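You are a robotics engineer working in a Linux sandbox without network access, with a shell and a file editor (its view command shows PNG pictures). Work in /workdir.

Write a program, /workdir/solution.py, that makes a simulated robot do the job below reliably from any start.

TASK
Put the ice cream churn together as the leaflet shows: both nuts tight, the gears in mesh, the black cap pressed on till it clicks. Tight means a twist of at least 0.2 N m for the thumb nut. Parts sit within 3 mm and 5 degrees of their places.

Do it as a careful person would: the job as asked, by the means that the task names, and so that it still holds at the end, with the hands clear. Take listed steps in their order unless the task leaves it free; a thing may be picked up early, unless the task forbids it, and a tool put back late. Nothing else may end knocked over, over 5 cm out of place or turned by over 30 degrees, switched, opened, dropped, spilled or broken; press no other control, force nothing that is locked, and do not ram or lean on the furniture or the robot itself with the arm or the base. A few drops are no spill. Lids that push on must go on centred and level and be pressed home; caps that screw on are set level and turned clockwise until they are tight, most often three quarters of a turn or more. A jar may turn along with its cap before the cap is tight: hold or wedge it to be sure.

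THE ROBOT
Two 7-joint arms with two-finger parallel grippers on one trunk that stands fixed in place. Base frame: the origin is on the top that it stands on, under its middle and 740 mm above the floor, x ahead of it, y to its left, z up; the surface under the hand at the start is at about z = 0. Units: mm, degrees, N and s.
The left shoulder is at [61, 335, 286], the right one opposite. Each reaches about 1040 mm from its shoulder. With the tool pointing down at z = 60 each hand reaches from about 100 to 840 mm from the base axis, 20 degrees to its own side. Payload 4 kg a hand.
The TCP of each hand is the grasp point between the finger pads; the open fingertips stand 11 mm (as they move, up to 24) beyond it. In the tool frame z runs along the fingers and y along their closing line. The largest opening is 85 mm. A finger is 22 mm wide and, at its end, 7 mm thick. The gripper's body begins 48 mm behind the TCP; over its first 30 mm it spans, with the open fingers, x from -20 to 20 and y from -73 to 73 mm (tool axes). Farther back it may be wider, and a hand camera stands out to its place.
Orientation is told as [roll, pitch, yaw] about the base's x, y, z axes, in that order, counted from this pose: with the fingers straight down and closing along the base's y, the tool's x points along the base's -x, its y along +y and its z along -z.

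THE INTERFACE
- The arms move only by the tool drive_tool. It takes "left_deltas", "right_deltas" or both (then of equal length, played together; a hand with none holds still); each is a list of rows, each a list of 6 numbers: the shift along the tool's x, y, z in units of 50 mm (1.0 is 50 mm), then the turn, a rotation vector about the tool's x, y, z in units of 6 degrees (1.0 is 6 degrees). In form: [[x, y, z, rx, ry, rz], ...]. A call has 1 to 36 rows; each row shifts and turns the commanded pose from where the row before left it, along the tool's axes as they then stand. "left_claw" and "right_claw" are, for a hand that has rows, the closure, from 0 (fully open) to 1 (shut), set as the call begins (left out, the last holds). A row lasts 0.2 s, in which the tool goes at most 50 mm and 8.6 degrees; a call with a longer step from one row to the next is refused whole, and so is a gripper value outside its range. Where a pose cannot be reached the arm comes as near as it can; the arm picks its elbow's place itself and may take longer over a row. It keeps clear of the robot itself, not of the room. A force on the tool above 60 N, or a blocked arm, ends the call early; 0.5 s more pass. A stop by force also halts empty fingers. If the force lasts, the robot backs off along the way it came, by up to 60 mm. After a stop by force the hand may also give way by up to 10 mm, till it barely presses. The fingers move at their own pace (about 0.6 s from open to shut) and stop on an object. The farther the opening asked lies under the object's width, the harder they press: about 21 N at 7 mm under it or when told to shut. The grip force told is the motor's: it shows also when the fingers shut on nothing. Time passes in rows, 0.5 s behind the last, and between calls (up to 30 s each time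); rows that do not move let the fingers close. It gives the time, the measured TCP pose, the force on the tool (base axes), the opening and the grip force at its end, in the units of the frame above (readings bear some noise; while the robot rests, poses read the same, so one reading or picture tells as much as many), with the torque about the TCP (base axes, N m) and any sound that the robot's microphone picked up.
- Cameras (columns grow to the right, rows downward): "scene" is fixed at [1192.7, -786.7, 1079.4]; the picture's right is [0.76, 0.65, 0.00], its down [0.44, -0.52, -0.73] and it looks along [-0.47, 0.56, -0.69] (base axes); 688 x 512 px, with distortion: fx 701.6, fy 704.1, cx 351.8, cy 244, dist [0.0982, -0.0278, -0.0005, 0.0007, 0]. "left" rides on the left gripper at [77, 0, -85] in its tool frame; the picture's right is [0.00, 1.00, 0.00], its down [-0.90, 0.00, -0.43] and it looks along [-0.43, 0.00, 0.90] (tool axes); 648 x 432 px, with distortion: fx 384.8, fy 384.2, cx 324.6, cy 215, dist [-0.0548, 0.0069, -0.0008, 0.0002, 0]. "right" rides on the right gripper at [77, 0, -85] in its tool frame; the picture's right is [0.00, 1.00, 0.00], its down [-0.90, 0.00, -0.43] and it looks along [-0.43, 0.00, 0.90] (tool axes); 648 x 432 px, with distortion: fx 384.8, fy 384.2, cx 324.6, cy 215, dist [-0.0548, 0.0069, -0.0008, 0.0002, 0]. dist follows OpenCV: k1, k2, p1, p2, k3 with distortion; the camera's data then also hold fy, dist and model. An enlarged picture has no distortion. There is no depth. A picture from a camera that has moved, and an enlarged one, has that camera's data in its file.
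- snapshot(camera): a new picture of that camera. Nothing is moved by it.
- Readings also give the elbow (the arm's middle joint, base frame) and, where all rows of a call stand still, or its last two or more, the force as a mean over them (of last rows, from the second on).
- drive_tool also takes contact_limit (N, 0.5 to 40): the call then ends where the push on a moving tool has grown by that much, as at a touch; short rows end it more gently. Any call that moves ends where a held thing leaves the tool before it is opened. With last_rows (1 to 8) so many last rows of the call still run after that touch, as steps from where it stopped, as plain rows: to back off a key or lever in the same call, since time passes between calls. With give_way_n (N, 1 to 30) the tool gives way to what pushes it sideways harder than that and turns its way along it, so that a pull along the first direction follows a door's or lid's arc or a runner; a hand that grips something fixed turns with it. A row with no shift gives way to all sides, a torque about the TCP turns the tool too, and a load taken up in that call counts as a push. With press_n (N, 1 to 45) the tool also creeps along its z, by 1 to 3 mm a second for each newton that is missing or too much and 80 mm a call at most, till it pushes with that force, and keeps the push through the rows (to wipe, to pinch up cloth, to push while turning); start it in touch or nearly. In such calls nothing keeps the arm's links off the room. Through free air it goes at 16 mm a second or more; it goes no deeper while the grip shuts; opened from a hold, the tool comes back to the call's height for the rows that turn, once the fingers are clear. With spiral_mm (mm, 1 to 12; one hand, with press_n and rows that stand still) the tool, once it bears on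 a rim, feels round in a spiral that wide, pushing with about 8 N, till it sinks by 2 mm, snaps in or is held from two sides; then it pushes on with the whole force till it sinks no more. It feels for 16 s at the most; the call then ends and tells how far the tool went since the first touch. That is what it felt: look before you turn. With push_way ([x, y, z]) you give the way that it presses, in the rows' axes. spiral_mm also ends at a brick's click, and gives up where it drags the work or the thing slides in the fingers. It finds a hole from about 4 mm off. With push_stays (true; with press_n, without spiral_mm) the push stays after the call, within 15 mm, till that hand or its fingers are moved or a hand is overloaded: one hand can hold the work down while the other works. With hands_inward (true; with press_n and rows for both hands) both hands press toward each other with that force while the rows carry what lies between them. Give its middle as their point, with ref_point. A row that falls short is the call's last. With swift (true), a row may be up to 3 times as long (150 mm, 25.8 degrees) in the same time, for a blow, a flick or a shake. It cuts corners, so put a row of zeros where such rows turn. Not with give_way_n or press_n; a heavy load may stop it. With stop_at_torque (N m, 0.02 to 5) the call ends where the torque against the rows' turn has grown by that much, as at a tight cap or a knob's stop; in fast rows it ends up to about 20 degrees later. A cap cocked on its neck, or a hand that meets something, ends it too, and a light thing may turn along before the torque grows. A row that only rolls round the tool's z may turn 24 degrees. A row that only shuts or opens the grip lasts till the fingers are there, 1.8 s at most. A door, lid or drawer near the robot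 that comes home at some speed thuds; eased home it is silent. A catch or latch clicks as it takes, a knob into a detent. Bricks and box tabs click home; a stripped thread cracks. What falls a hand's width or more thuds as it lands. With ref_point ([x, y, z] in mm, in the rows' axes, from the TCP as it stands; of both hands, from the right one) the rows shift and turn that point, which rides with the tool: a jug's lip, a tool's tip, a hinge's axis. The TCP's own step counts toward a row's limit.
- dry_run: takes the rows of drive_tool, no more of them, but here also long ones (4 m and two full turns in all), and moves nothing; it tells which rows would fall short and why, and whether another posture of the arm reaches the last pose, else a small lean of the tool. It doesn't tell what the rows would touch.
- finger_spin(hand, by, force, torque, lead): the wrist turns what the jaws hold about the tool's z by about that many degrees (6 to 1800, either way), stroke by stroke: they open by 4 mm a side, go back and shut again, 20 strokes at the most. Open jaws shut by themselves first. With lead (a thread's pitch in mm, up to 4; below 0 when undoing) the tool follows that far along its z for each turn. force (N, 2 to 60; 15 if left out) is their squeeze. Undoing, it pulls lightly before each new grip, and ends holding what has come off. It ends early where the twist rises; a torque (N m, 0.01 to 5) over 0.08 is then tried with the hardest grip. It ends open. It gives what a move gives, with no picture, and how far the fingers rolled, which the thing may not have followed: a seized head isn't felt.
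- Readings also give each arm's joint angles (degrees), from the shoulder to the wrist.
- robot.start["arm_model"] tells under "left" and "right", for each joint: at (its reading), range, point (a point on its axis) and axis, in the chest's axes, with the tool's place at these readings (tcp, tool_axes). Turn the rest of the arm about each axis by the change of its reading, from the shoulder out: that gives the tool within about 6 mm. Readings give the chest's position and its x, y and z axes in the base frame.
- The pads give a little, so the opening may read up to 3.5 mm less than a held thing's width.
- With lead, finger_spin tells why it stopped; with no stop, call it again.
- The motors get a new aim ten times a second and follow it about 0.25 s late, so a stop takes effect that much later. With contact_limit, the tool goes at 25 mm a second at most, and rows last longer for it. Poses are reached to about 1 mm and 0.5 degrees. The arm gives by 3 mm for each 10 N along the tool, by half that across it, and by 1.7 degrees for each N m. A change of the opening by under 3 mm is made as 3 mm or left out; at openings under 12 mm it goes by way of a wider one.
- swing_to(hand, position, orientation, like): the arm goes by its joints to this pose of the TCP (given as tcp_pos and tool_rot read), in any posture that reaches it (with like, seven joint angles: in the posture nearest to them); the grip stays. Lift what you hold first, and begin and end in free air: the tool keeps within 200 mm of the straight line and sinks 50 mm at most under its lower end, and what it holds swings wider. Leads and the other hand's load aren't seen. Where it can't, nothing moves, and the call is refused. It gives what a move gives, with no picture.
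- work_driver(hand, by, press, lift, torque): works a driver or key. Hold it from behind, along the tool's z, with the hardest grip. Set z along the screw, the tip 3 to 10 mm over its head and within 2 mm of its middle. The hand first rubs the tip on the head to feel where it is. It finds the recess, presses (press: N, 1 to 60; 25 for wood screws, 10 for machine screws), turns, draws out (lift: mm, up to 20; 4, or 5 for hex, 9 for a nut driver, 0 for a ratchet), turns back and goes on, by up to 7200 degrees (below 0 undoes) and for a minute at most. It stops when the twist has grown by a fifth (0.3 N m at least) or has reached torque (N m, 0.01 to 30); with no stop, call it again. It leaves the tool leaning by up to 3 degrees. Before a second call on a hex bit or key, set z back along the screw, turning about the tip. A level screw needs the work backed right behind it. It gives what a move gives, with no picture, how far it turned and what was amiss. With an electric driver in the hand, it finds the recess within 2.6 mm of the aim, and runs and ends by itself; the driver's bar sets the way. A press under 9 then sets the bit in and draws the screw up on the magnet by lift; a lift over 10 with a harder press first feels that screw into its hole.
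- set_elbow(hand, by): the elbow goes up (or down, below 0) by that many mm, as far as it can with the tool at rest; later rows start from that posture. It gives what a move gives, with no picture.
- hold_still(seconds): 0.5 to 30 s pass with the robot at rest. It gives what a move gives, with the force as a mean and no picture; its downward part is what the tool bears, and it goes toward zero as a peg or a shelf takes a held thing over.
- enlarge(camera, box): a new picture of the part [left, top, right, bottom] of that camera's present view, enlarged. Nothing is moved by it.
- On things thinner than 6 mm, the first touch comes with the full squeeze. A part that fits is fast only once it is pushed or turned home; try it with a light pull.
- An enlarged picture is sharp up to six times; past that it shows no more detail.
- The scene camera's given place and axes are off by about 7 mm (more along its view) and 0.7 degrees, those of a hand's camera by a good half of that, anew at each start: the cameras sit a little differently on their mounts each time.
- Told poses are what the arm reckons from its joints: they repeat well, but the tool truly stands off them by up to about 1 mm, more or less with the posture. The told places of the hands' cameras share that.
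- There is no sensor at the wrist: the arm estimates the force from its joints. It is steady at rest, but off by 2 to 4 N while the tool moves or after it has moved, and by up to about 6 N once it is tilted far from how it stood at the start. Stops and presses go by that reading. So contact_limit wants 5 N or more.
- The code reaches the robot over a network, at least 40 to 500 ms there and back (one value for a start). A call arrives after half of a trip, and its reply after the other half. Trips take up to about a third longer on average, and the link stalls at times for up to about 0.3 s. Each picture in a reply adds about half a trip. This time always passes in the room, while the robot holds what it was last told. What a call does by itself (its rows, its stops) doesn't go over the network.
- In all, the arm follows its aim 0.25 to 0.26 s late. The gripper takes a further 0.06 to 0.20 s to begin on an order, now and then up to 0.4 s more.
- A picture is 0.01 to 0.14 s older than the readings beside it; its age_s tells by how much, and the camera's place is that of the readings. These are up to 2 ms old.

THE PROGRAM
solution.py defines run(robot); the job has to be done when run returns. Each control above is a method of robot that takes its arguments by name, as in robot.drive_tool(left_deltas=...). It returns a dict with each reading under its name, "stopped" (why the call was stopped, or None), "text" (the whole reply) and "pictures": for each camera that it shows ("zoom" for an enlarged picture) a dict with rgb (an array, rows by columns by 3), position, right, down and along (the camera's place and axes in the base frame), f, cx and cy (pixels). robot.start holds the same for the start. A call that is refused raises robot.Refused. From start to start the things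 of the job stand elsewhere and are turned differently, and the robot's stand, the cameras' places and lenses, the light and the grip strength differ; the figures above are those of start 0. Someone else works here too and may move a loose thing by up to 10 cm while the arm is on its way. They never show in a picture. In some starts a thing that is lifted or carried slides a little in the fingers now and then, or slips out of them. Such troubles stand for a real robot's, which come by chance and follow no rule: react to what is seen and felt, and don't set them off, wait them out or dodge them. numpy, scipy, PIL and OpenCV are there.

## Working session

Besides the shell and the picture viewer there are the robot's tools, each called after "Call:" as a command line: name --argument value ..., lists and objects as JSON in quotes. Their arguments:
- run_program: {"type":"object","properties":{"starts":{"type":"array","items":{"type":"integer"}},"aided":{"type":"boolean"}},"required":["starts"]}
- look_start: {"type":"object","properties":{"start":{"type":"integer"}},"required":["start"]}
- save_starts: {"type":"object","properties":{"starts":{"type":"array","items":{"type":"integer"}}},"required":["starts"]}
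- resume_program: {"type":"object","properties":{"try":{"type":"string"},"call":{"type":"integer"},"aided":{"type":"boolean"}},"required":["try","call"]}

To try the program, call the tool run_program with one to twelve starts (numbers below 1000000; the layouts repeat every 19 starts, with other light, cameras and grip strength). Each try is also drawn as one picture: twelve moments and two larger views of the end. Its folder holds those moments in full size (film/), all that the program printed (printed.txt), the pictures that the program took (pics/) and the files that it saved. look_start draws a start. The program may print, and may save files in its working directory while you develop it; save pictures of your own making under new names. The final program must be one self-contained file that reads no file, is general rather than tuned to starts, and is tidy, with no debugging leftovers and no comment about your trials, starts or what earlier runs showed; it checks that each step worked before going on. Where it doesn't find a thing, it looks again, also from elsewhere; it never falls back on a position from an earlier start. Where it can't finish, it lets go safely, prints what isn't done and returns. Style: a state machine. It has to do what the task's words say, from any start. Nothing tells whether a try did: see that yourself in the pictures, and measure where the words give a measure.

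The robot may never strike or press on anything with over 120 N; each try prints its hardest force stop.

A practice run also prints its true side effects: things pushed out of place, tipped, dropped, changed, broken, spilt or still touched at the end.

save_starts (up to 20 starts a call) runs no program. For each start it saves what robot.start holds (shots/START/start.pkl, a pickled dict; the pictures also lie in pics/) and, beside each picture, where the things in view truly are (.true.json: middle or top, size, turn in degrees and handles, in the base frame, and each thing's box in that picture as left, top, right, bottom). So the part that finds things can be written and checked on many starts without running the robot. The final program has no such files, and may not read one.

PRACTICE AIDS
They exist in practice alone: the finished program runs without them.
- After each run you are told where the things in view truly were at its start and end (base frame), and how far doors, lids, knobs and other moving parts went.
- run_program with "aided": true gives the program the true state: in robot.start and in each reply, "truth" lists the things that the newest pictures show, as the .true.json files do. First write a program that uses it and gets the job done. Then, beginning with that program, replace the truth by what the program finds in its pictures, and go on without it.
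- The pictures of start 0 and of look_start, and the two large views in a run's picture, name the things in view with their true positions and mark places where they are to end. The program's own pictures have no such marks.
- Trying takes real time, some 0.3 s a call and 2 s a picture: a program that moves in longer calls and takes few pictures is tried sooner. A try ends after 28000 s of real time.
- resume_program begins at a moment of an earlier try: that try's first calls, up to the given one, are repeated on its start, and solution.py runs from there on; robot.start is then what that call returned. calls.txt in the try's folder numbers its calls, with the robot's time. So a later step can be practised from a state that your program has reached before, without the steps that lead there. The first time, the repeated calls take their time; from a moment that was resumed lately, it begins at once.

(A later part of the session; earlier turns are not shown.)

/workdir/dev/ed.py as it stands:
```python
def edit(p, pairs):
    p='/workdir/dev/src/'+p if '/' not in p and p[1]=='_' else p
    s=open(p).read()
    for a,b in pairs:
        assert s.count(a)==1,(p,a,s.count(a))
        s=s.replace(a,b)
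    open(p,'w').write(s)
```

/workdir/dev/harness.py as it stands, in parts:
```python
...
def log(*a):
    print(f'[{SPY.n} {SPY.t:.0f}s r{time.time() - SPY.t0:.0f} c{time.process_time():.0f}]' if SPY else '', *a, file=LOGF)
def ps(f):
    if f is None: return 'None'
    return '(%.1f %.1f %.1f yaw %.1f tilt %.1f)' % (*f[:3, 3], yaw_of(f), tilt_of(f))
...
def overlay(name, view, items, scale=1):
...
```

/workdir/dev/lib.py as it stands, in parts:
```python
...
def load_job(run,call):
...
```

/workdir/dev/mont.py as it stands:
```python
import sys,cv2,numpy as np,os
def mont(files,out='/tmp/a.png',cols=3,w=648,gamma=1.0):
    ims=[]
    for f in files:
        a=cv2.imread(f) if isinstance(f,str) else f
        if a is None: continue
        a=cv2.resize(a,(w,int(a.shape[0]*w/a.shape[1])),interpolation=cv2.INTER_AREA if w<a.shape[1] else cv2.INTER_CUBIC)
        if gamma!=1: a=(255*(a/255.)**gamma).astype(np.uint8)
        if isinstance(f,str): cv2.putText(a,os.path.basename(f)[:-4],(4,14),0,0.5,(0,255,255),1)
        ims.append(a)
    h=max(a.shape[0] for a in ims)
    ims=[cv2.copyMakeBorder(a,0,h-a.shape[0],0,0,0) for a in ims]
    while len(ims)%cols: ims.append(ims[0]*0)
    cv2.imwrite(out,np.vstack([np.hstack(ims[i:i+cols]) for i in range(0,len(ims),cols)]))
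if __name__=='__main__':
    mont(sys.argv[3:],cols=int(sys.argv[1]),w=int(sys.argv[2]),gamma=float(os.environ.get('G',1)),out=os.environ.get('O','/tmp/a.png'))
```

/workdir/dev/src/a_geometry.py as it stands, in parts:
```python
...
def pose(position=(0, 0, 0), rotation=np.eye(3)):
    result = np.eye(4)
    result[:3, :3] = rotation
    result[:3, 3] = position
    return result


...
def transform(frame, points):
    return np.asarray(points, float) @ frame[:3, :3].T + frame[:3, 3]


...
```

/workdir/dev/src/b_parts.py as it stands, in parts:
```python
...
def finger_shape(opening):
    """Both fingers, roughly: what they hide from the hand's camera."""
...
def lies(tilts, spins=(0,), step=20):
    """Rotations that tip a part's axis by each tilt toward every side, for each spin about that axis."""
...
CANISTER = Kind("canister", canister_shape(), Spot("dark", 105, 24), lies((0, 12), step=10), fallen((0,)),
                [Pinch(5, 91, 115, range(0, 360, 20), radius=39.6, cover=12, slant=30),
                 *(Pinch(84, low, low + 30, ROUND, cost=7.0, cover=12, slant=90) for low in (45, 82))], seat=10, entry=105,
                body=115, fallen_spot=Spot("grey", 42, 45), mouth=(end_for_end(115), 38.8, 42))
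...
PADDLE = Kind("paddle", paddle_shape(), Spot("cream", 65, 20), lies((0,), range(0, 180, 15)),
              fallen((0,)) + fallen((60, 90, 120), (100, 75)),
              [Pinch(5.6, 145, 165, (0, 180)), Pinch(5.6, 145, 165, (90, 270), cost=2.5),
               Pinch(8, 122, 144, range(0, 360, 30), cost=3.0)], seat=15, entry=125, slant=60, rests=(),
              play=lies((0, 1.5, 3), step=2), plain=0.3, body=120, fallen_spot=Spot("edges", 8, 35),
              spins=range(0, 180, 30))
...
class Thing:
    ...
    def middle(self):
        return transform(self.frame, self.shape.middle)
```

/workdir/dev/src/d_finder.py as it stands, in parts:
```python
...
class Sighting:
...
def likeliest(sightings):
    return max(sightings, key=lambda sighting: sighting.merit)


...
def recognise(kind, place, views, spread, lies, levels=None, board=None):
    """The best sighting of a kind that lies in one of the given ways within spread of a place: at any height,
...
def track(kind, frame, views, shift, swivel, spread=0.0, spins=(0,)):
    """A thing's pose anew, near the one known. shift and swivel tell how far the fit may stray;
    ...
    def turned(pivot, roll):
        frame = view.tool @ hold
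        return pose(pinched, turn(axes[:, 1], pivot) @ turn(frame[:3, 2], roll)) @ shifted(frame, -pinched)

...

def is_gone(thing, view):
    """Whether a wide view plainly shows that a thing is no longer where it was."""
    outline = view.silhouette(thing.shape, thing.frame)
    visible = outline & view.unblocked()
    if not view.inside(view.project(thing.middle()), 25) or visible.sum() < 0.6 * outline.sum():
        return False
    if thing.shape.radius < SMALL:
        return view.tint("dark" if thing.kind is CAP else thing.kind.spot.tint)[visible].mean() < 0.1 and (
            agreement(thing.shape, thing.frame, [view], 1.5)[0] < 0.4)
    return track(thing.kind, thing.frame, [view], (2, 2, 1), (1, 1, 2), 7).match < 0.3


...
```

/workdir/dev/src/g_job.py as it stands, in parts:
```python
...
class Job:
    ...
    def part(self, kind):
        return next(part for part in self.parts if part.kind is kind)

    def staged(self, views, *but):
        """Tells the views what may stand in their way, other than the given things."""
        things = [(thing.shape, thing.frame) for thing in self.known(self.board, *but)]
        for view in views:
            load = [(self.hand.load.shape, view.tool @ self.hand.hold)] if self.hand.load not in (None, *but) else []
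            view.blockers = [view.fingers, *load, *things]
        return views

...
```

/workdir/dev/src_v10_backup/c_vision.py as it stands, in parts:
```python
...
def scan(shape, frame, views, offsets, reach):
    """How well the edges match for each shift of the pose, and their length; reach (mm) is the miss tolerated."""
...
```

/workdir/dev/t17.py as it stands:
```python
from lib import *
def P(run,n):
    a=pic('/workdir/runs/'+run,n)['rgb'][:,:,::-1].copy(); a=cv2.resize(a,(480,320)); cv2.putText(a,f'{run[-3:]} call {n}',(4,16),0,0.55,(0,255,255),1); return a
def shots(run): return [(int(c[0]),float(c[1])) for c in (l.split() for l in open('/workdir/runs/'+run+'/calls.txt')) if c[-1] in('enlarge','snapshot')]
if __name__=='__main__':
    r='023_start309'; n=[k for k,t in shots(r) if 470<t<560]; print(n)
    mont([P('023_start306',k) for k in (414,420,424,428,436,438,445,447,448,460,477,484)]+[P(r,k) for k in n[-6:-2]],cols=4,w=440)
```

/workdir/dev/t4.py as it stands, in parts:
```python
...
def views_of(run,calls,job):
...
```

```bash
cd /workdir/runs; for s in 400 401 404 408 409; do echo == $s; grep -B1 "ALOFT" 027_start$s/log.txt | grep -A1 RECOG | grep -v "^--" | sed -e 's/\[\([0-9]*\) [^]]*\]/\1/' -e 's/seed miss.*found/found/' | paste - - | sed -e 's/RECOG//' -e 's/ALOFT.*found/ found/' -e 's/  */ /g' | cut -c1-190; done; cd ../dev; python3 lv.py 027:400 286 345 | cut -c1-200
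```

```text
== 400
256 080_256_recog_paddle [521.01 45.58 159.07] match 0.48 len 447 merit 154 (526.5 63.4 100.9 yaw 59.8 tilt 0.5)	256 found True [-0.73 -1.23 -9.78]
302 138_302_recog_lid [535.01 -3.42 159.07] match 0.78 len 789 merit 653 (536.7 3.1 142.4 yaw 1.0 tilt 19.1)	302 found True [-0.9 0.29 0.13]
== 401
208 070_208_recog_paddle [568.32 21.83 178.93] match 0.61 len 868 merit 540 (577.9 35.0 114.0 yaw 59.5 tilt 0.1)	208 found True [-0.97 -0.02 3.32]
== 404
256 128_256_recog_thumbnut [471.17 36.69 181.38] match 0.88 len 252 merit 233 (472.0 37.6 170.6 yaw 35.5 tilt 0.6)	256 found True [-1.9 0.6 -0.89]
308 147_308_recog_thumbnut [492.24 84.99 181.81] match 0.72 len 212 merit 163 (494.4 84.5 171.0 yaw 13.0 tilt 0.7)	308 found True [-1.63 0.56 -0.54]
360 167_360_recog_smallgear [557.63 51.15 124.69] match 0.76 len 531 merit 430 (550.1 55.4 122.5 yaw 32.0 tilt 122.2)	360 found True [-1.62 0.08 -0.08]
376 172_376_recog_smallgear [560.63 51.15 121.69] match 0.72 len 522 merit 400 (555.3 54.6 120.8 yaw 22.7 tilt 123.3)	376 found True [-0.07 -1.82 -1.98]
392 177_392_recog_smallgear [569.63 48.15 112.69] match 0.64 len 463 merit 308 (562.9 53.7 121.9 yaw 3.0 tilt 130.2)	392 found True [-0.22 -2.28 -0.88]
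== 408
84 023_84_recog_canister [525.34 30.82 131.3 ] match 0.88 len 1266 merit 1521 (544.9 13.6 77.2 yaw 6.8 tilt 44.1)	84 found True [-1.02 -0.89 0.43]
151 050_151_recog_freezerblock [583.13 22.5 66.05] match 0.42 len 57 merit 10 (573.2 88.8 37.5 yaw 17.4 tilt 100.4)	151 found False None
158 051_158_recog_freezerblock [574.33 22.5 145.25] match 0.67 len 690 merit 487 (596.1 0.4 148.3 yaw -79.6 tilt 91.9)	158 found True [-0.67 -0.26 -1.63]
267 089_267_recog_freezerblock [496.84 84.73 161.85] match 0.65 len 704 merit 473 (527.1 53.1 136.6 yaw -90.4 tilt 0.2)	267 found True [ 1.3 -0.42 1.12]
345 119_345_recog_freezerblock [487.85 67.11 153.3 ] match 0.70 len 720 merit 534 (518.4 0.0 156.9 yaw -148.1 tilt 96.5)	345 found True [-0.7 0.52 -0.37]
414 140_414_recog_paddle [503.69 83.8 134.86] match 0.68 len 1672 merit 1196 (511.1 27.0 176.9 yaw -170.6 tilt 121.9)	414 found True [-1.15 -0.52 -0.66]
== 409
82 022_82_recog_canister [501.37 44.74 130.98] match 0.79 len 1150 merit 1328 (504.0 72.6 78.4 yaw -8.1 tilt 44.3)	82 found True [ 0.07 1.77 -0.44]
132 freezer block [ 608.67 -102.67 66. ] match 0.68 len 881 merit 633 (631.4 -104.0 11.2 yaw 83.7 tilt 0.5)	132 found False None
134 freezer block [ 601.33 -102.67 66. ] match 0.65 len 914 merit 616 (631.6 -104.4 12.7 yaw 83.7 tilt 0.1)	134 found False None
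136 freezer block [ 601.33 -102.67 66. ] match 0.65 len 914 merit 616 (631.6 -104.4 12.7 yaw 83.7 tilt 0.1)	136 found False None
181 054_181_recog_freezerblock [491.5 33.13 127.02] match 0.43 len 344 merit 67 (485.5 26.4 219.5 yaw -120.3 tilt 180.0)	181 found True [-443.64 103.25 888. ]
185 055_185_recog_freezerblock [456.3 63.93 210.62] match 0.65 len 673 merit 457 (473.0 36.2 137.0 yaw -134.7 tilt 0.3)	185 found True [-455.14 111.89 910.55]
240 076_240_recog_freezerblock [442.7 37.98 131.68] match 0.35 len 272 merit -27 (477.5 50.5 39.7 yaw 171.2 tilt 27.9)	240 found False None
247 freezer block [429.5 42.38 180.08] match 0.28 len 219 merit -126 (430.5 32.4 96.9 yaw -168.8 tilt 14.9)	247 found False None
254 077_254_recog_freezerblock [455.9 59.98 83.28] match 0.57 len 287 merit 156 (457.6 88.3 21.9 yaw 135.4 tilt 1.4)	254 found False None
261 078_261_recog_freezerblock [473.5 -1.62 105.28] match 0.47 len 178 merit 59 (440.0 6.8 25.3 yaw -138.0 tilt 10.1)	261 found False None
268 079_268_recog_freezerblock [451.5 33.58 109.68] match 0.51 len 177 merit 73 (458.8 -1.5 124.1 yaw -136.8 tilt 163.8)	268 found False None
278 080_278_recog_freezerblock [455.9 77.58 118.48] match 0.64 len 356 merit 234 (459.0 88.3 22.9 yaw 134.8 tilt 0.7)	278 found False None
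285 081_285_recog_freezerblock [543.9 77.58 105.28] match 0.51 len 144 merit 61 (567.0 79.8 15.9 yaw 31.8 tilt 12.5)	285 found False None
294 082_294_recog_freezerblock [469.1 7.18 83.28] match 0.59 len 219 merit 126 (452.9 4.8 113.4 yaw -140.5 tilt 179.6)	294 found True [-474.62 80.7 781.91]
307 089_307_recog_freezerblock [451.5 46.78 100.88] match 0.57 len 163 merit 90 (428.0 16.4 27.6 yaw -142.0 tilt 17.8)	307 found True [-485.15 84.98 797.79]
323 097_323_recog_freezerblock [451.5 46.78 100.88] match 0.56 len 151 merit 81 (427.6 15.4 27.2 yaw -141.9 tilt 17.6)	323 found True [-485.51 84.49 797.44]
339 105_339_recog_freezerblock [451.5 46.78 100.88] match 0.58 len 156 merit 88 (425.8 19.7 28.0 yaw -142.7 tilt 19.7)	339 found True [-486.34 86.49 797.66]
351 112_351_recog_freezerblock [451.5 46.78 100.88] match 0.59 len 279 merit 164 (462.3 83.2 22.3 yaw 135.1 tilt 3.6)	351 found False None
358 113_358_recog_freezerblock [460.3 15.98 140.48] match 0.37 len 302 merit -11 (425.5 26.2 66.1 yaw -172.0 tilt 18.4)	358 found False None
365 114_365_recog_freezerblock [460.3 73.18 74.48] match 0.66 len 341 merit 235 (457.3 91.1 22.0 yaw 134.8 tilt 2.6)	365 found False None
372 115_372_recog_freezerblock [543.9 73.18 105.28] match 0.62 len 155 merit 98 (547.0 92.1 21.9 yaw 43.0 tilt 1.3)	372 found False None
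379 116_379_recog_freezerblock [460.3 11.58 118.48] match 0.61 len 115 merit 70 (456.6 4.8 21.7 yaw -134.1 tilt 1.7)	379 found False None
386 117_386_recog_freezerblock [469.1 2.78 109.68] match 0.46 len 261 merit 75 (449.7 37.6 142.2 yaw -173.1 tilt 161.5)	386 found True [-492.17 103.29 811.75]
286 1108s HELD 131 lid match 0.83 len 316 tool axes d=[-0.24 -0.11 0.22] r=[0.17 -0.15 -0.02] hold [-0.24 -0.11 37.26]
287 1116s DROP lid [-6.73 -40.39 7.85]
291 1124s TRUTH [(white canister lid [539.0 7.0 155.0] -126.0 20)]
291 1124s STATE survey lid
296 1138s TRACK 134 pail match 0.54 len 2120 (548.8 44.6 11.0 yaw 89.9 tilt 0.0) d=[-0.15 0.17 -0.03] r=[-0.03 -0.02 0.05]
302 1164s ALOFT lid views 3 true [-38.6 9.93 143.93] 20 seed miss [-3.99 -10.42 4.07] found True [-0.9 0.29 0.13]
302 1164s REFOUND lid true [-38.6 9.93 143.93] 20 miss [-0.9 0.29 0.13]
302 1164s TRUTH [(white canister lid [539.0 7.0 155.0] -126.0 20)]
302 1164s STATE approach plan left lid final from (536.7 3.1 142.4 yaw 1.0 tilt 19.1) lean 19 grip [0. 0. 37.03] goal (550.9 45.3 129.1 yaw -30.0 tilt 0.0)
307 1196s TRACK 139 lid match 0.79 len 356 (537.8 3.1 142.9 yaw 1.1 tilt 19.5) d=[1.1 0.04 0.53] r=[-0.32 0.23 0.13]
308 1201s {n12 contact_limit: 6.0} [541.5 15.3 177.0] [12.7 -15.0 -149.6] [0.1 0.2 1.3] 48.5 
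311 1206s HELD 140 lid match 0.73 len 263 tool axes d=[-0.93 -0.1 0.12] r=[0.17 0.19 -0.14] hold [-0.93 -0.1 37.16]
320 1225s HELD 141 lid match 0.84 len 314 tool axes d=[0.05 0.01 -0.04] r=[-0.06 0.02 -0.26] hold [-0.87 -0.08 37.12]
320 1225s TRACK 142 canister match 0.73 len 999 (551.1 45.4 21.8 yaw 59.9 tilt 0.1) d=[0.19 0.1 0.32] r=[-0.06 0.02 0.01]
320 1225s TRACK 143 paddle match 0.27 len 329 (548.1 42.9 25.3 yaw 56.5 tilt 3.1) d=[-1.73 -1.08 0.5] r=[-0.76 -0.38 -2.97]
320 1225s TROUBLE align the paddle isnt where it was
322 1231s HELD 144 lid match 0.84 len 312 tool axes d=[0. -0.01 -0.02] r=[0.01 -0.02 0.02] hold [-0.87 -0.09 37.1]
331 1251s HELD 145 lid match 0.85 len 317 tool axes d=[0.01 0. 0.] r=[-0.03 0. 0.09] hold [-0.86 -0.09 37.11]
331 1251s TRACK 146 canister match 0.74 len 1014 (551.2 45.3 21.5 yaw 60.0 tilt 0.1) d=[0.01 -0.13 -0.33] r=[-0.02 0.02 0.02]
331 1251s TRACK 147 paddle match 0.28 len 341 (548.5 42.9 24.3 yaw 57.1 tilt 2.5) d=[-1.3 -1.06 -0.46] r=[-0.62 -0.97 -2.41]
331 1251s TROUBLE align the paddle isnt where it was
333 1257s HELD 148 lid match 0.85 len 315 tool axes d=[-0. 0. 0.] r=[-0.01 -0. 0.] hold [-0.86 -0.08 37.11]
342 1274s HELD 149 lid match 0.83 len 309 tool axes d=[0.01 0.01 0.01] r=[0.01 0.03 -0.06] hold [-0.85 -0.08 37.11]
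342 1274s TRACK 150 canister match 0.74 len 1011 (550.8 45.5 21.3 yaw 60.0 tilt 0.1) d=[-0.33 0.21 -0.15] r=[0.03 0.09 0.02]
342 1274s TRACK 151 paddle match 0.24 len 272 (544.6 47.5 24.8 yaw 62.2 tilt 3.8) d=[-5.15 3.56 -0.02] r=[-0.75 0.34 2.65]
342 1274s TROUBLE align the paddle isnt where it was
344 1280s HELD 152 lid match 0.84 len 312 tool axes d=[-0.01 -0. -0.01] r=[0. -0.03 0.07] hold [-0.86 -0.08 37.1]
```

```bash
cd /workdir/dev; python3 lv.py 027:408 114 160 r| cut -c1-170;  python3 lv.py 027:408 316 346 r| cut -c1-170
```

```text
115 400s DROP block [17.89 -47.36 7.87]
119 408s TRUTH [(block [495.0 -148.0 64.0] -135.0 0) (block [433.0 -211.0 64.0] 45.0 0) (block [389.0 -57.0 64.0] 45.0 0) (block [546.0 -12.0 143.0] -80.0 92)]
119 408s STATE survey block
126 434s RECOG pail [456.67 23.33 76.] match 0.09 len 529 merit -2742 (446.0 59.7 8.7 yaw 128.5 tilt 1.8)
126 434s RECOG pail [596.67 70. 76.] match 0.08 len 560 merit -3188 (558.6 115.8 8.1 yaw 4.4 tilt 2.9)
126 434s RECOG 033_126_recog_pail [525.93 31.3 96.05] match 0.41 len 3122 merit 423 (525.4 31.0 12.1 yaw 45.0 tilt 0.2)
126 434s TRACK 034 pail match 0.09 len 385 (443.1 59.2 11.0 yaw 132.3 tilt 0.0) d=[-2.98 -0.43 0.01] r=[-0. -0. 3.76]
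126 434s RECOG block [601.33 -58.67 66.] match 0.17 len 133 merit -254 (580.1 -83.1 22.2 yaw -61.9 tilt 5.7)
126 434s RECOG block [550. -73.33 66.] match 0.10 len 44 merit -190 (513.8 -45.6 10.8 yaw -149.4 tilt 0.4)
126 434s RECOG block [616. -14.67 66.] match 0.10 len 46 merit -192 (605.9 12.4 11.0 yaw 32.6 tilt 3.4)
126 434s RECOG 038_126_recog_block [598. -60. 33.] match 0.47 len 290 merit 97 (611.7 -36.6 73.7 yaw -72.1 tilt 93.8)
130 472s RECOG block [559.95 -46.67 71.72] match 0.27 len 210 merit -127 (611.1 -29.9 82.7 yaw -71.3 tilt 94.4)
130 472s RECOG 039_130_recog_block [559.95 -46.67 71.72] match 0.32 len 235 merit -61 (609.6 -28.7 74.6 yaw 106.2 tilt 91.9)
130 472s RECOG 040_130_recog_block [538. -108. 33.] match 0.43 len 231 merit 47 (501.6 -150.7 112.2 yaw 103.0 tilt 129.8)
136 509s RECOG block [542.09 -146.91 78.5] match 0.11 len 106 merit -391 (535.8 -152.9 11.9 yaw 26.8 tilt 2.6)
136 509s RECOG 041_136_recog_block [542.09 -146.91 78.5] match 0.41 len 298 merit 36 (542.6 -211.2 36.9 yaw -60.0 tilt 83.2)
136 509s REFOUND block true [-16.53 -44.77 130.95] 92 miss [-40.52 -161.74 -105.38]
136 509s TRUTH [(block [495.0 -148.0 64.0] -135.0 0) (block [433.0 -211.0 64.0] 45.0 0) (block [389.0 -57.0 64.0] 45.0 0) (block [546.0 -12.0 143.0] -80.0 92)]
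136 509s STATE approach plan right block final from (435.6 -206.8 12.9 yaw 45.0 tilt 0.3) lean 0 grip [-4. 0. 113.92] goal (525.8 93.3 22.1 yaw 90.1 tilt 0.0)
138 528s GONE 042_138_gone_block
138 528s TROUBLE approach the block has been moved
139 533s TRUTH [(block [495.0 -148.0 64.0] -135.0 0) (block [433.0 -211.0 64.0] 45.0 0) (block [389.0 -57.0 64.0] 45.0 0) (block [546.0 -12.0 143.0] -80.0 92)]
139 533s STATE survey block
145 553s RECOG 043_145_recog_pail [480. 46.67 76.] match 0.34 len 2162 merit -408 (527.3 32.0 9.5 yaw 45.0 tilt 0.2)
145 553s RECOG pail [573.33 163.33 76.] match 0.12 len 626 merit -2077 (523.9 188.7 8.6 yaw 136.6 tilt 2.8)
145 553s RECOG 044_145_recog_pail [525.93 31.3 96.05] match 0.34 len 2162 merit -408 (527.3 32.0 9.5 yaw 45.0 tilt 0.2)
145 553s TRACK 045 pail match 0.39 len 1867 (527.3 31.2 11.0 yaw 44.8 tilt 0.0) d=[-0.06 -0.81 -0.04] r=[-0.02 -0. -0.19]
145 553s RECOG block [674.67 29.33 66.] match 0.19 len 110 merit -177 (651.6 41.3 20.5 yaw 65.3 tilt 2.4)
145 553s RECOG block [572. -51.33 66.] match 0.22 len 147 merit -158 (540.6 -41.4 20.8 yaw -87.6 tilt 1.6)
145 553s RECOG 049_145_recog_block [706. 48. 33.] match 0.31 len 222 merit -68 (741.7 -16.2 32.8 yaw -63.6 tilt 87.8)
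147 582s RECOG block [645.33 -22. 66.] match 0.15 len 134 merit -332 (622.7 5.3 21.7 yaw 179.1 tilt 2.3)
147 582s RECOG block [579.33 -51.33 66.] match 0.24 len 200 merit -182 (549.1 -38.8 12.3 yaw -74.7 tilt 1.9)
147 582s RECOG block [652.67 22. 66.] match 0.16 len 183 merit -380 (641.6 27.8 10.0 yaw 33.2 tilt 7.3)
147 582s RECOG block [658. -12. 33.] match 0.33 len 257 merit -51 (668.3 39.7 80.4 yaw -136.0 tilt 125.4)
147 582s RECOG block [706. 48. 33.] match 0.32 len 345 merit -92 (707.4 29.6 22.9 yaw -131.9 tilt 90.6)
147 582s RECOG block [598. -60. 33.] match 0.27 len 224 merit -142 (676.4 -85.0 44.7 yaw -79.5 tilt 89.9)
151 620s RECOG 050_151_recog_block [583.13 22.5 66.05] match 0.42 len 57 merit 10 (573.2 88.8 37.5 yaw 17.4 tilt 100.4)
151 620s ALOFT block views 3 true [-16.53 -44.77 130.95] 92 seed miss [37.13 34.5 -76.95] found False None
154 656s RECOG block [645.33 -22. 66.] match 0.15 len 134 merit -332 (622.7 5.3 21.7 yaw 179.1 tilt 2.3)
154 656s RECOG block [579.33 -51.33 66.] match 0.24 len 200 merit -182 (549.1 -38.8 12.3 yaw -74.7 tilt 1.9)
154 656s RECOG block [652.67 22. 66.] match 0.15 len 137 merit -338 (622.8 52.2 9.5 yaw 163.2 tilt 1.6)
154 656s RECOG block [646. -24. 33.] match 0.30 len 230 merit -92 (677.5 -83.5 44.4 yaw -4.7 tilt 88.7)
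154 656s RECOG block [682. 48. 33.] match 0.25 len 272 merit -227 (698.4 32.2 28.9 yaw 178.8 tilt 76.1)
154 656s RECOG block [574. -60. 33.] match 0.26 len 231 merit -170 (532.0 -68.2 70.4 yaw -75.2 tilt 90.9)
158 694s RECOG 051_158_recog_block [574.33 22.5 145.25] match 0.67 len 690 merit 487 (596.1 0.4 148.3 yaw -79.6 tilt 91.9)
158 694s ALOFT block views 4 true [-16.53 -44.77 130.95] 92 seed miss [28.33 34.5 2.25] found True [-0.67 -0.26 -1.63]
158 694s REFOUND block true [-16.53 -44.77 130.95] 92 miss [-0.67 -0.26 -1.63]
158 694s TRUTH [(block [495.0 -148.0 64.0] -135.0 0) (block [433.0 -211.0 64.0] 45.0 0) (block [389.0 -57.0 64.0] 45.0 0) (block [546.0 -12.0 143.0] -80.0 92)]
158 694s STATE approach plan right block final from (435.6 -206.8 12.9 yaw 45.0 tilt 0.3) lean 0 grip [-4. 0. 113.92] goal (525.8 93.3 22.1 yaw 90.1 tilt 0.0)
316 1349s HELD 102 block match 0.70 len 305 tool axes d=[-0.15 -0.55 0.72] r=[0.24 0.39 -0.25] hold [3.85 -0.55 114.64]
317 1357s DROP block [-48.36 -11.98 4.02]
321 1365s TRUTH [(block [469.0 32.0 74.0] 180.0 0) (block [527.0 87.0 74.0] 90.0 0) (block [479.0 32.0 146.0] -153.0 98) (block [528.0 -25.0 74.0] -90.0 0)]
321 1365s STATE survey block
326 1379s RECOG pail [596.67 23.33 76.] match 0.12 len 719 merit -2372 (562.9 7.8 15.3 yaw 105.9 tilt 2.2)
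326 1379s RECOG pail [456.67 93.33 76.] match 0.16 len 1107 merit -2341 (502.4 45.4 10.2 yaw 62.6 tilt 1.6)
326 1379s RECOG 103_326_recog_pail [527.45 31.91 95.3] match 0.34 len 2382 merit -360 (527.6 32.1 10.0 yaw 44.9 tilt 0.2)
326 1379s TRACK 104 pail match 0.13 len 483 (556.6 13.2 11.0 yaw 110.6 tilt 0.0) d=[-6.32 5.4 -0.] r=[-0. 0. 4.71]
326 1379s RECOG 108_326_recog_block [462. -14.67 66.] match 0.32 len 109 merit -33 (460.8 17.4 11.4 yaw -152.4 tilt 5.9)
326 1379s RECOG 109_326_recog_block [425.33 36.67 66.] match 0.34 len 151 merit -24 (449.8 47.6 21.2 yaw 165.5 tilt 1.6)
326 1379s RECOG 110_326_recog_block [478. -24. 33.] match 0.33 len 41 merit -9 (525.4 53.6 47.8 yaw -113.3 tilt 92.8)
329 1407s RECOG block [462. -14.67 66.] match 0.31 len 110 merit -37 (476.5 -19.4 11.1 yaw -135.1 tilt 6.5)
329 1407s RECOG block [447.33 58.67 66.] match 0.47 len 166 merit 53 (454.3 45.8 10.4 yaw 176.7 tilt 6.7)
329 1407s RECOG block [410.67 29.33 66.] match 0.22 len 97 merit -110 (439.8 41.9 20.7 yaw -164.8 tilt 1.9)
329 1407s RECOG block [442. 36. 33.] match 0.55 len 228 merit 118 (410.7 91.1 35.9 yaw 140.8 tilt 80.1)
333 1426s RECOG 111_333_recog_block [447.9 53.81 39.5] match 0.45 len 251 merit 67 (418.8 100.0 28.4 yaw 145.5 tilt 74.3)
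333 1426s REFOUND block true [-34.23 34.3 134.7] 98 miss [-23.26 31.35 -108.71]
333 1426s TRUTH [(block [469.0 32.0 74.0] 180.0 0) (block [527.0 87.0 74.0] 90.0 0) (block [479.0 32.0 146.0] -153.0 98) (block [528.0 -25.0 74.0] -90.0 0)]
333 1426s TROUBLE drag no hand could take the block as it lay
334 1457s STATE survey
339 1472s RECOG pail [596.67 23.33 76.] match 0.13 len 733 merit -2343 (562.9 12.5 14.7 yaw 114.6 tilt 1.4)
339 1472s RECOG pail [456.67 93.33 76.] match 0.16 len 997 merit -2241 (506.3 48.1 9.8 yaw 159.5 tilt 1.1)
339 1472s RECOG 112_339_recog_pail [527.45 31.91 95.3] match 0.32 len 2240 merit -586 (528.0 33.4 9.6 yaw 44.8 tilt 0.8)
339 1472s TRACK 113 pail match 0.13 len 497 (557.4 19.9 11.0 yaw 119.9 tilt 0.0) d=[-5.49 7.36 -0.] r=[-0.01 -0. 5.34]
339 1472s RECOG block [462. -14.67 66.] match 0.28 len 103 merit -54 (458.2 17.5 11.2 yaw -152.7 tilt 4.3)
339 1472s RECOG 117_339_recog_block [425.33 36.67 66.] match 0.34 len 130 merit -21 (450.2 47.4 20.9 yaw 166.9 tilt 2.8)
339 1472s RECOG 118_339_recog_block [466. -12. 33.] match 0.33 len 158 merit -31 (479.7 -18.2 45.2 yaw 73.1 tilt 31.1)
341 1493s RECOG block [454.67 -14.67 66.] match 0.13 len 46 merit -142 (478.5 -16.5 10.8 yaw -122.2 tilt 6.0)
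341 1493s RECOG block [466. -12. 33.] match 0.19 len 25 merit -38 (553.2 -14.6 36.1 yaw 131.8 tilt 91.1)
345 1520s RECOG 119_345_recog_block [487.85 67.11 153.3] match 0.70 len 720 merit 534 (518.4 0.0 156.9 yaw -148.1 tilt 96.5)
345 1520s ALOFT block views 3 true [-34.23 34.3 134.7] 98 seed miss [8.85 35.11 7.3] found True [-0.7 0.52 -0.37]
345 1520s REFOUND block true [-34.23 34.3 134.7] 98 miss [-0.7 0.52 -0.37]
345 1520s STATE approach plan right block REST from (518.4 0.0 156.9 yaw -148.1 tilt 96.5) lean 39 grip [11.65 6.72 107.04] goal (362.6 -151.4 11.0 yaw -90.0 tilt 0.0)
```

```bash
cd /workdir/runs; python3 ../dev/lv.py 027:401 215 275 | grep -v HELD | cut -c1-170;  python3 ../dev/lv.py 027:400 262 286 | grep -v HELD| cut -c1-170; f=$(ls 027_start400/ov_143* 027_start400/ov_151*; ls 027_start401/ov_*track_paddle* | tail -2); python3 ../dev/mont.py 2 900 $f
```

```text
223 895s TRACK 074 canister match 0.76 len 1426 (550.0 45.2 22.0 yaw 29.8 tilt 0.1) d=[0.92 0.25 1.19] r=[0.06 0.12 0.]
225 907s {n27 contact_limit: 6.0} [550.9 43.7 195.1] [-0.3 0.4 150.1] [0.2 -0.8 4.1] 5.6 
229 915s TRACK 075 paddle match 0.28 len 257 (549.8 43.4 24.8 yaw 60.8 tilt 0.1) d=[-0.24 -1.8 -1.16] r=[0.05 0.01 0.76]
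229 915s STATE approach plan right lid final from (704.1 -321.7 11.2 yaw 0.3 tilt 0.4) lean 0 grip [0. 0. 37.03] goal (550.0 45.2 128.9 yaw 45.0 tilt 0.0)
234 938s TRACK 120 lid match 0.84 len 394 (704.0 -321.5 10.9 yaw 0.6 tilt 0.1) d=[-0.17 0.21 -0.34] r=[0.24 0.37 0.31]
235 944s {n12 contact_limit: 6.0} [705.2 -321.2 48.0] [-0.1 0.2 135.8] [-1.6 1.2 1.0] 48.5 
239 958s DROP lid [-18.94 20.64 8.23]
243 966s TRUTH [(white canister lid [461.0 158.0 34.0] -23.0 17)]
243 966s STATE survey lid
248 981s TRACK 124 pail match 0.59 len 2348 (547.7 44.9 11.0 yaw 89.9 tilt 0.1) d=[-0.6 -0.39 -0.04] r=[0.03 -0.04 0.11]
254 1014s REFOUND lid true [112.06 87.46 23.07] 17 miss [-0.28 0.74 0.85]
254 1014s TRUTH [(white canister lid [461.0 158.0 34.0] -23.0 17)]
254 1014s STATE approach plan left lid final from (462.8 162.0 21.9 yaw -1.2 tilt 16.6) lean 17 grip [0. 0. 37.03] goal (550.0 45.2 128.9 yaw 15.0 tilt 0.0)
258 1027s TRACK 130 lid match 0.86 len 323 (463.0 161.8 22.0 yaw -1.2 tilt 16.6) d=[0.23 -0.21 0.05] r=[0.06 0. -0.04]
259 1033s {n12 contact_limit: 6.0} [457.7 152.0 56.5] [-16.0 5.0 164.1] [0.9 -1.3 -0.6] 34.3 
271 1059s TRACK 133 canister match 0.78 len 1189 (550.2 45.3 21.7 yaw 29.8 tilt 0.1) d=[0.15 0.02 -0.23] r=[-0.03 0.03 0.]
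271 1059s TRACK 134 paddle match 0.23 len 194 (554.6 45.9 26.6 yaw 56.6 tilt 1.8) d=[4.69 0.38 -0.15] r=[-0.49 0.32 -3.42]
271 1059s TROUBLE align the paddle isnt where it was
271 1057s TRACK 084 canister match 0.66 len 1227 (550.9 45.3 21.5 yaw 59.9 tilt 0.1) d=[1.17 -0.37 0.43] r=[-0.02 -0.02 0.02]
273 1069s {n27 contact_limit: 6.0} [549.9 45.9 189.1] [-0.4 -0.4 149.3] [-0.6 -1.2 -0.3] 7.9 
277 1075s TRACK 085 paddle match 0.21 len 194 (551.2 46.5 25.5 yaw 59.1 tilt 0.3) d=[0.29 1.18 -0.54] r=[-0. 0.26 -0.91]
277 1075s STATE approach plan right lid final from (683.7 -297.8 10.4 yaw 0.4 tilt 0.9) lean 1 grip [0. 0. 37.03] goal (550.9 45.3 129.1 yaw 30.0 tilt 0.0)
282 1098s TRACK 130 lid match 0.88 len 406 (682.2 -298.0 11.0 yaw 1.4 tilt 0.1) d=[-1.55 -0.15 0.51] r=[0.4 0.76 1.02]
283 1104s {n12 contact_limit: 6.0} [683.7 -297.4 48.0] [0.2 0.2 136.0] [1.1 0.9 0.1] 48.5 
```

View /tmp/a.png

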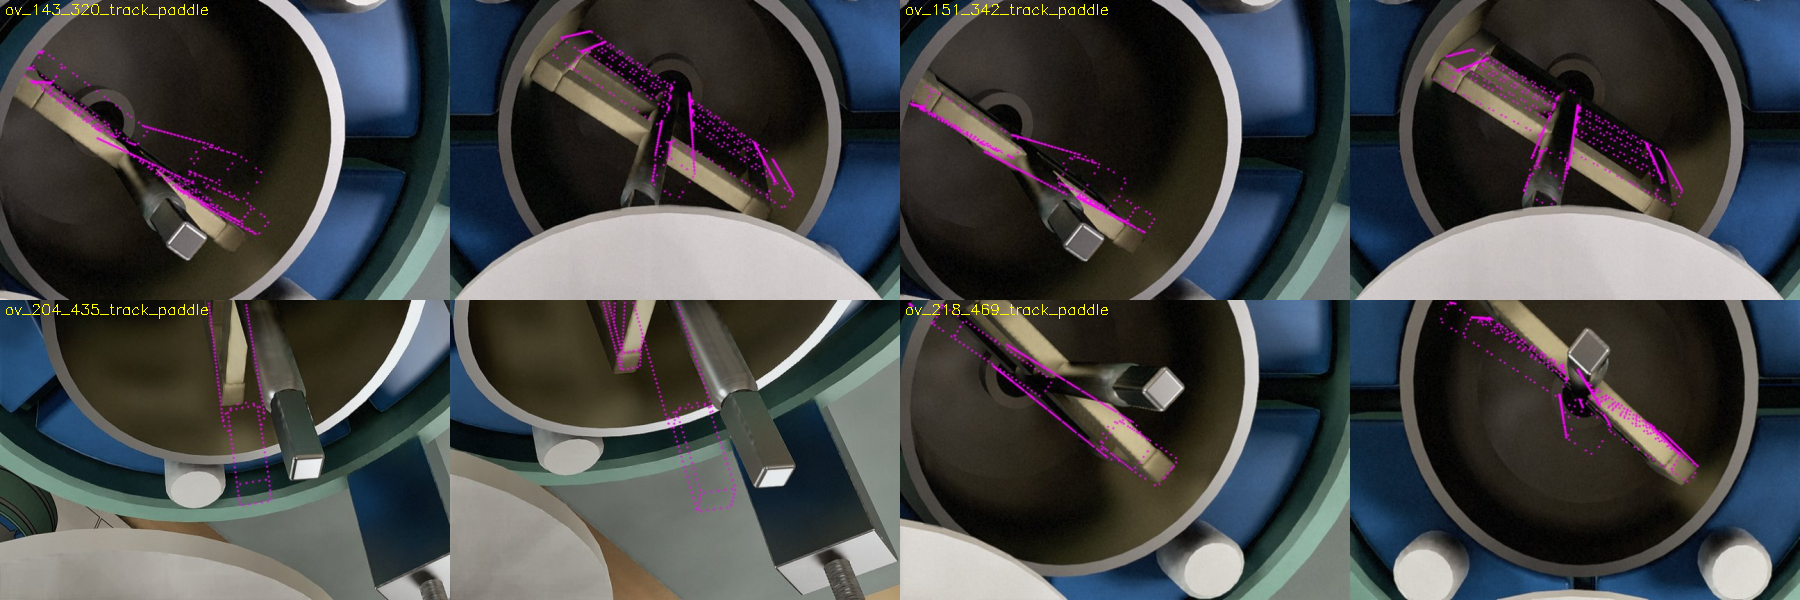

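```bash
cd /workdir/dev; cat > t31.py <<'E'
from t4 import *
from t17 import shots
import re
ims=[]
for run in ('027:400','027:401'):
    d='/workdir/runs/'+run.replace(':','_start')
    ends=[int(m[1]) for m in re.finditer(r"\[(\d+) [^\]]*\] TROUBLE align the paddle",open(d+'/log.txt').read())]
    S=[n for n,t in shots(d.split('/')[-1])]
    for e in ends[:6]:
        job=load_job(run,e-1); i=S.index(e); calls=[S[i-3],S[i-1]]
        V=views_of(run,calls,job); pad=job.part(PADDLE)
        for v in V: v.fingers=(finger_shape(26),v.tool)
        job.staged(V,pad); t=time.time()
        s=recognise(PADDLE,pad.middle(),V,8,PADDLE.usual)
        s2=track(PADDLE,s.frame,V,(3,3,.5),(2,2,5),7)
        print(run,e,'%.1fs'%(time.time()-t),'%.2f %.0f'%(s.match,s.length),ps(s.frame),'| %.2f'%s2.match,ps(s2.frame),transform(s2.frame,(0,0,164.6)))
        if len(ims)<12 and e in ends[:6:2]: ims+=[overlay(None,v,[(PADDLE.shape,s2.frame)]) for v in V]
mont(ims,cols=4,w=440)
E
python3 t31.py | grep -v loaded
```

```text
027:400 320 1.6s 0.49 614 (551.1 45.2 26.2 yaw 56.6 tilt 3.3) | 0.58 (551.5 45.0 26.8 yaw 56.8 tilt 3.4) [545.7   52.97 191.12]
027:400 331 1.4s 0.46 578 (550.7 44.9 25.3 yaw 56.4 tilt 3.3) | 0.56 (551.0 44.7 25.8 yaw 56.7 tilt 3.4) [545.55  52.73 190.11]
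027:400 342 1.4s 0.42 438 (545.9 46.8 26.4 yaw 57.1 tilt 2.0) | 0.48 (545.8 46.7 26.0 yaw 56.9 tilt 2.1) [549.32  51.55 190.54]
027:400 353 1.5s 0.47 593 (550.8 45.2 25.0 yaw 56.4 tilt 3.2) | 0.57 (551.0 45.0 25.6 yaw 56.7 tilt 3.3) [545.55  52.8  189.88]
027:400 384 1.4s 0.40 464 (544.5 49.1 27.2 yaw 56.7 tilt 2.1) | 0.45 (544.4 49.1 27.6 yaw 56.7 tilt 2.1) [550.29  49.13 192.13]
027:400 431 1.4s 0.31 289 (544.6 50.0 27.3 yaw 56.8 tilt 2.2) | 0.39 (544.3 50.9 27.4 yaw 56.6 tilt 2.5) [550.94  48.43 191.84]
027:401 271 1.4s 0.22 221 (553.7 46.5 24.1 yaw 53.9 tilt 1.0) | 0.30 (554.8 41.6 24.8 yaw 52.2 tilt 2.6) [554.03  48.98 189.26]
027:401 304 1.4s 0.23 265 (555.7 45.1 22.4 yaw 43.5 tilt 1.3) | 0.30 (555.7 45.3 22.6 yaw 43.6 tilt 1.2) [552.23  46.23 187.18]
027:401 337 1.2s 0.26 182 (555.4 43.2 23.6 yaw 45.7 tilt 1.0) | 0.33 (555.5 42.9 23.6 yaw 46.0 tilt 1.2) [554.    45.87 188.18]
027:401 370 1.5s 0.23 239 (550.0 49.0 28.4 yaw 60.4 tilt 2.2) | 0.33 (555.5 45.4 28.2 yaw 58.6 tilt 1.4) [558.41  42.6  192.78]
027:401 403 1.4s 0.21 204 (555.4 46.4 26.8 yaw 54.7 tilt 1.7) | 0.26 (555.9 46.2 27.2 yaw 54.6 tilt 1.9) [550.56  45.29 191.69]
027:401 435 1.0s 0.28 108 (549.6 37.8 23.4 yaw 80.2 tilt 0.4) | 0.33 (549.8 38.1 23.3 yaw 79.5 tilt 0.4) [550.5   37.04 187.92]
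```

View /tmp/a.png

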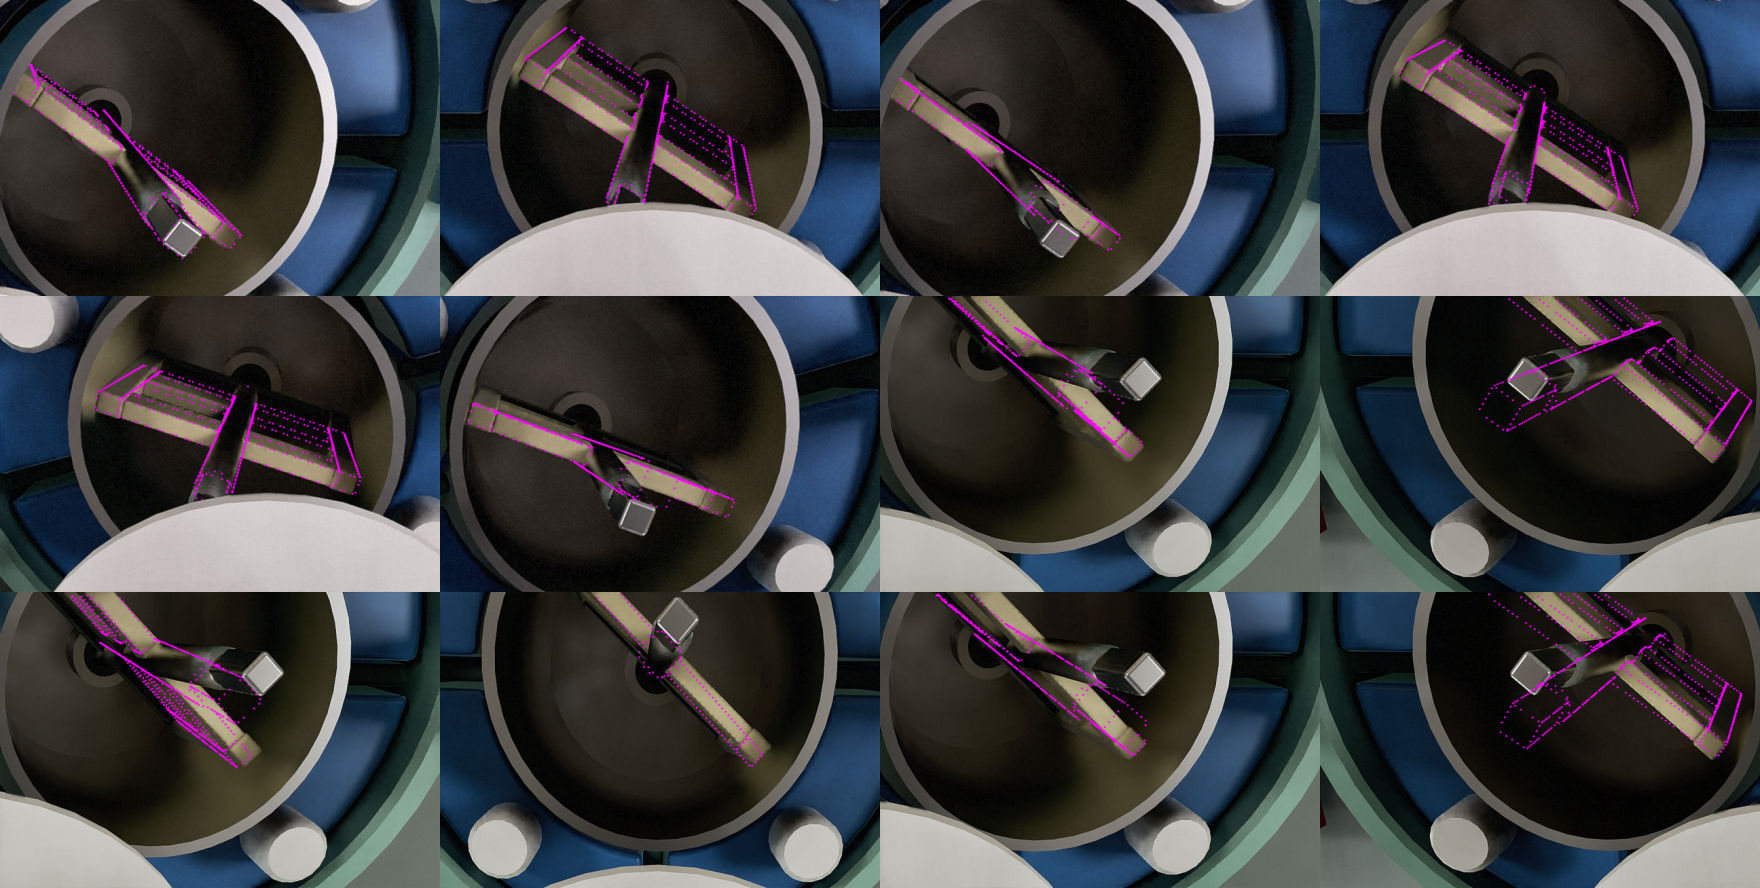

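```bash
cd /workdir/dev; cat >> src/d_finder.py <<'E'
E
python3 - <<'E'
from ed import edit
edit('d_finder.py',[('''def is_gone(thing, view):''','''def find_lean(socket, views):
    """The paddle with its foot in the socket, whichever way it leans and is turned."""
    frames = [pose(socket, rotation) for rotation in lies((0, 1.3, 2.6, 3.9), range(0, 180, 5), 1.3)]
    frames.sort(key=lambda frame: -scan(PADDLE.shape, frame, views, np.zeros((1, 3)), 1.5)[0][0])
    return likeliest(track(PADDLE, frame, views, (1, 1, 1), (1, 1, 3)) for frame in frames[:10])


def is_gone(thing, view):''')])
s=open('t31.py').read()
s=s.replace("s=recognise(PADDLE,pad.middle(),V,8,PADDLE.usual)","s=find_lean(transform(job.part(CANISTER).frame,(0,0,5)),V)").replace("s2=track(PADDLE,s.frame,V,(3,3,.5),(2,2,5),7)","s2=s")
open('t31.py','w').write(s)
E
python3 t31.py | grep -v loaded | cut -d'|' -f1,2 | sed 's/|.*)/ /'; for d in ../runs/022_start*; do awk '/STATE align lid/{f=1} f&&/track_paddle/{print $8; f=0}' $d/log.txt; done | tr '\n' ' '
```

```text
027:400 320 13.4s 0.58 728 (551.4 45.0 26.7 yaw 56.8 tilt 3.4)   [545.77  53.03 191.  ]
027:400 331 11.9s 0.57 721 (551.1 44.6 26.4 yaw 56.7 tilt 3.4)   [545.59  52.8  190.72]
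027:400 342 12.3s 0.57 725 (551.0 44.8 26.2 yaw 56.8 tilt 3.4)   [545.46  52.95 190.51]
027:400 353 13.1s 0.59 744 (551.2 44.8 26.6 yaw 56.8 tilt 3.4)   [545.59  52.87 190.9 ]
027:400 384 12.8s 0.53 732 (551.0 44.2 28.9 yaw 56.8 tilt 3.6)   [546.35  53.35 193.23]
027:400 431 12.2s 0.54 749 (551.2 44.4 27.8 yaw 56.8 tilt 3.5)   [546.01  52.91 192.06]
027:401 271 11.8s 0.64 692 (549.5 45.8 25.1 yaw 48.5 tilt 3.4)   [559.07  43.32 189.39]
027:401 304 12.5s 0.61 792 (550.3 45.9 26.2 yaw 48.4 tilt 3.5)   [559.87  43.22 190.52]
027:401 337 12.3s 0.57 646 (548.9 45.2 25.0 yaw 48.8 tilt 3.6)   [558.95  43.19 189.3 ]
027:401 370 12.7s 0.67 801 (549.7 46.1 27.0 yaw 48.5 tilt 3.5)   [559.29  42.72 191.3 ]
027:401 403 12.0s 0.62 676 (549.7 45.9 25.0 yaw 48.5 tilt 3.5)   [559.16  42.68 189.28]
027:401 435 10.0s 0.62 337 (549.5 45.2 26.8 yaw 47.9 tilt 3.6)   [559.32  42.2  191.1 ]
0.66 0.68 0.53 0.64 0.64 0.58 0.67 0.46 0.59 0.62 0.63 0.61 
```

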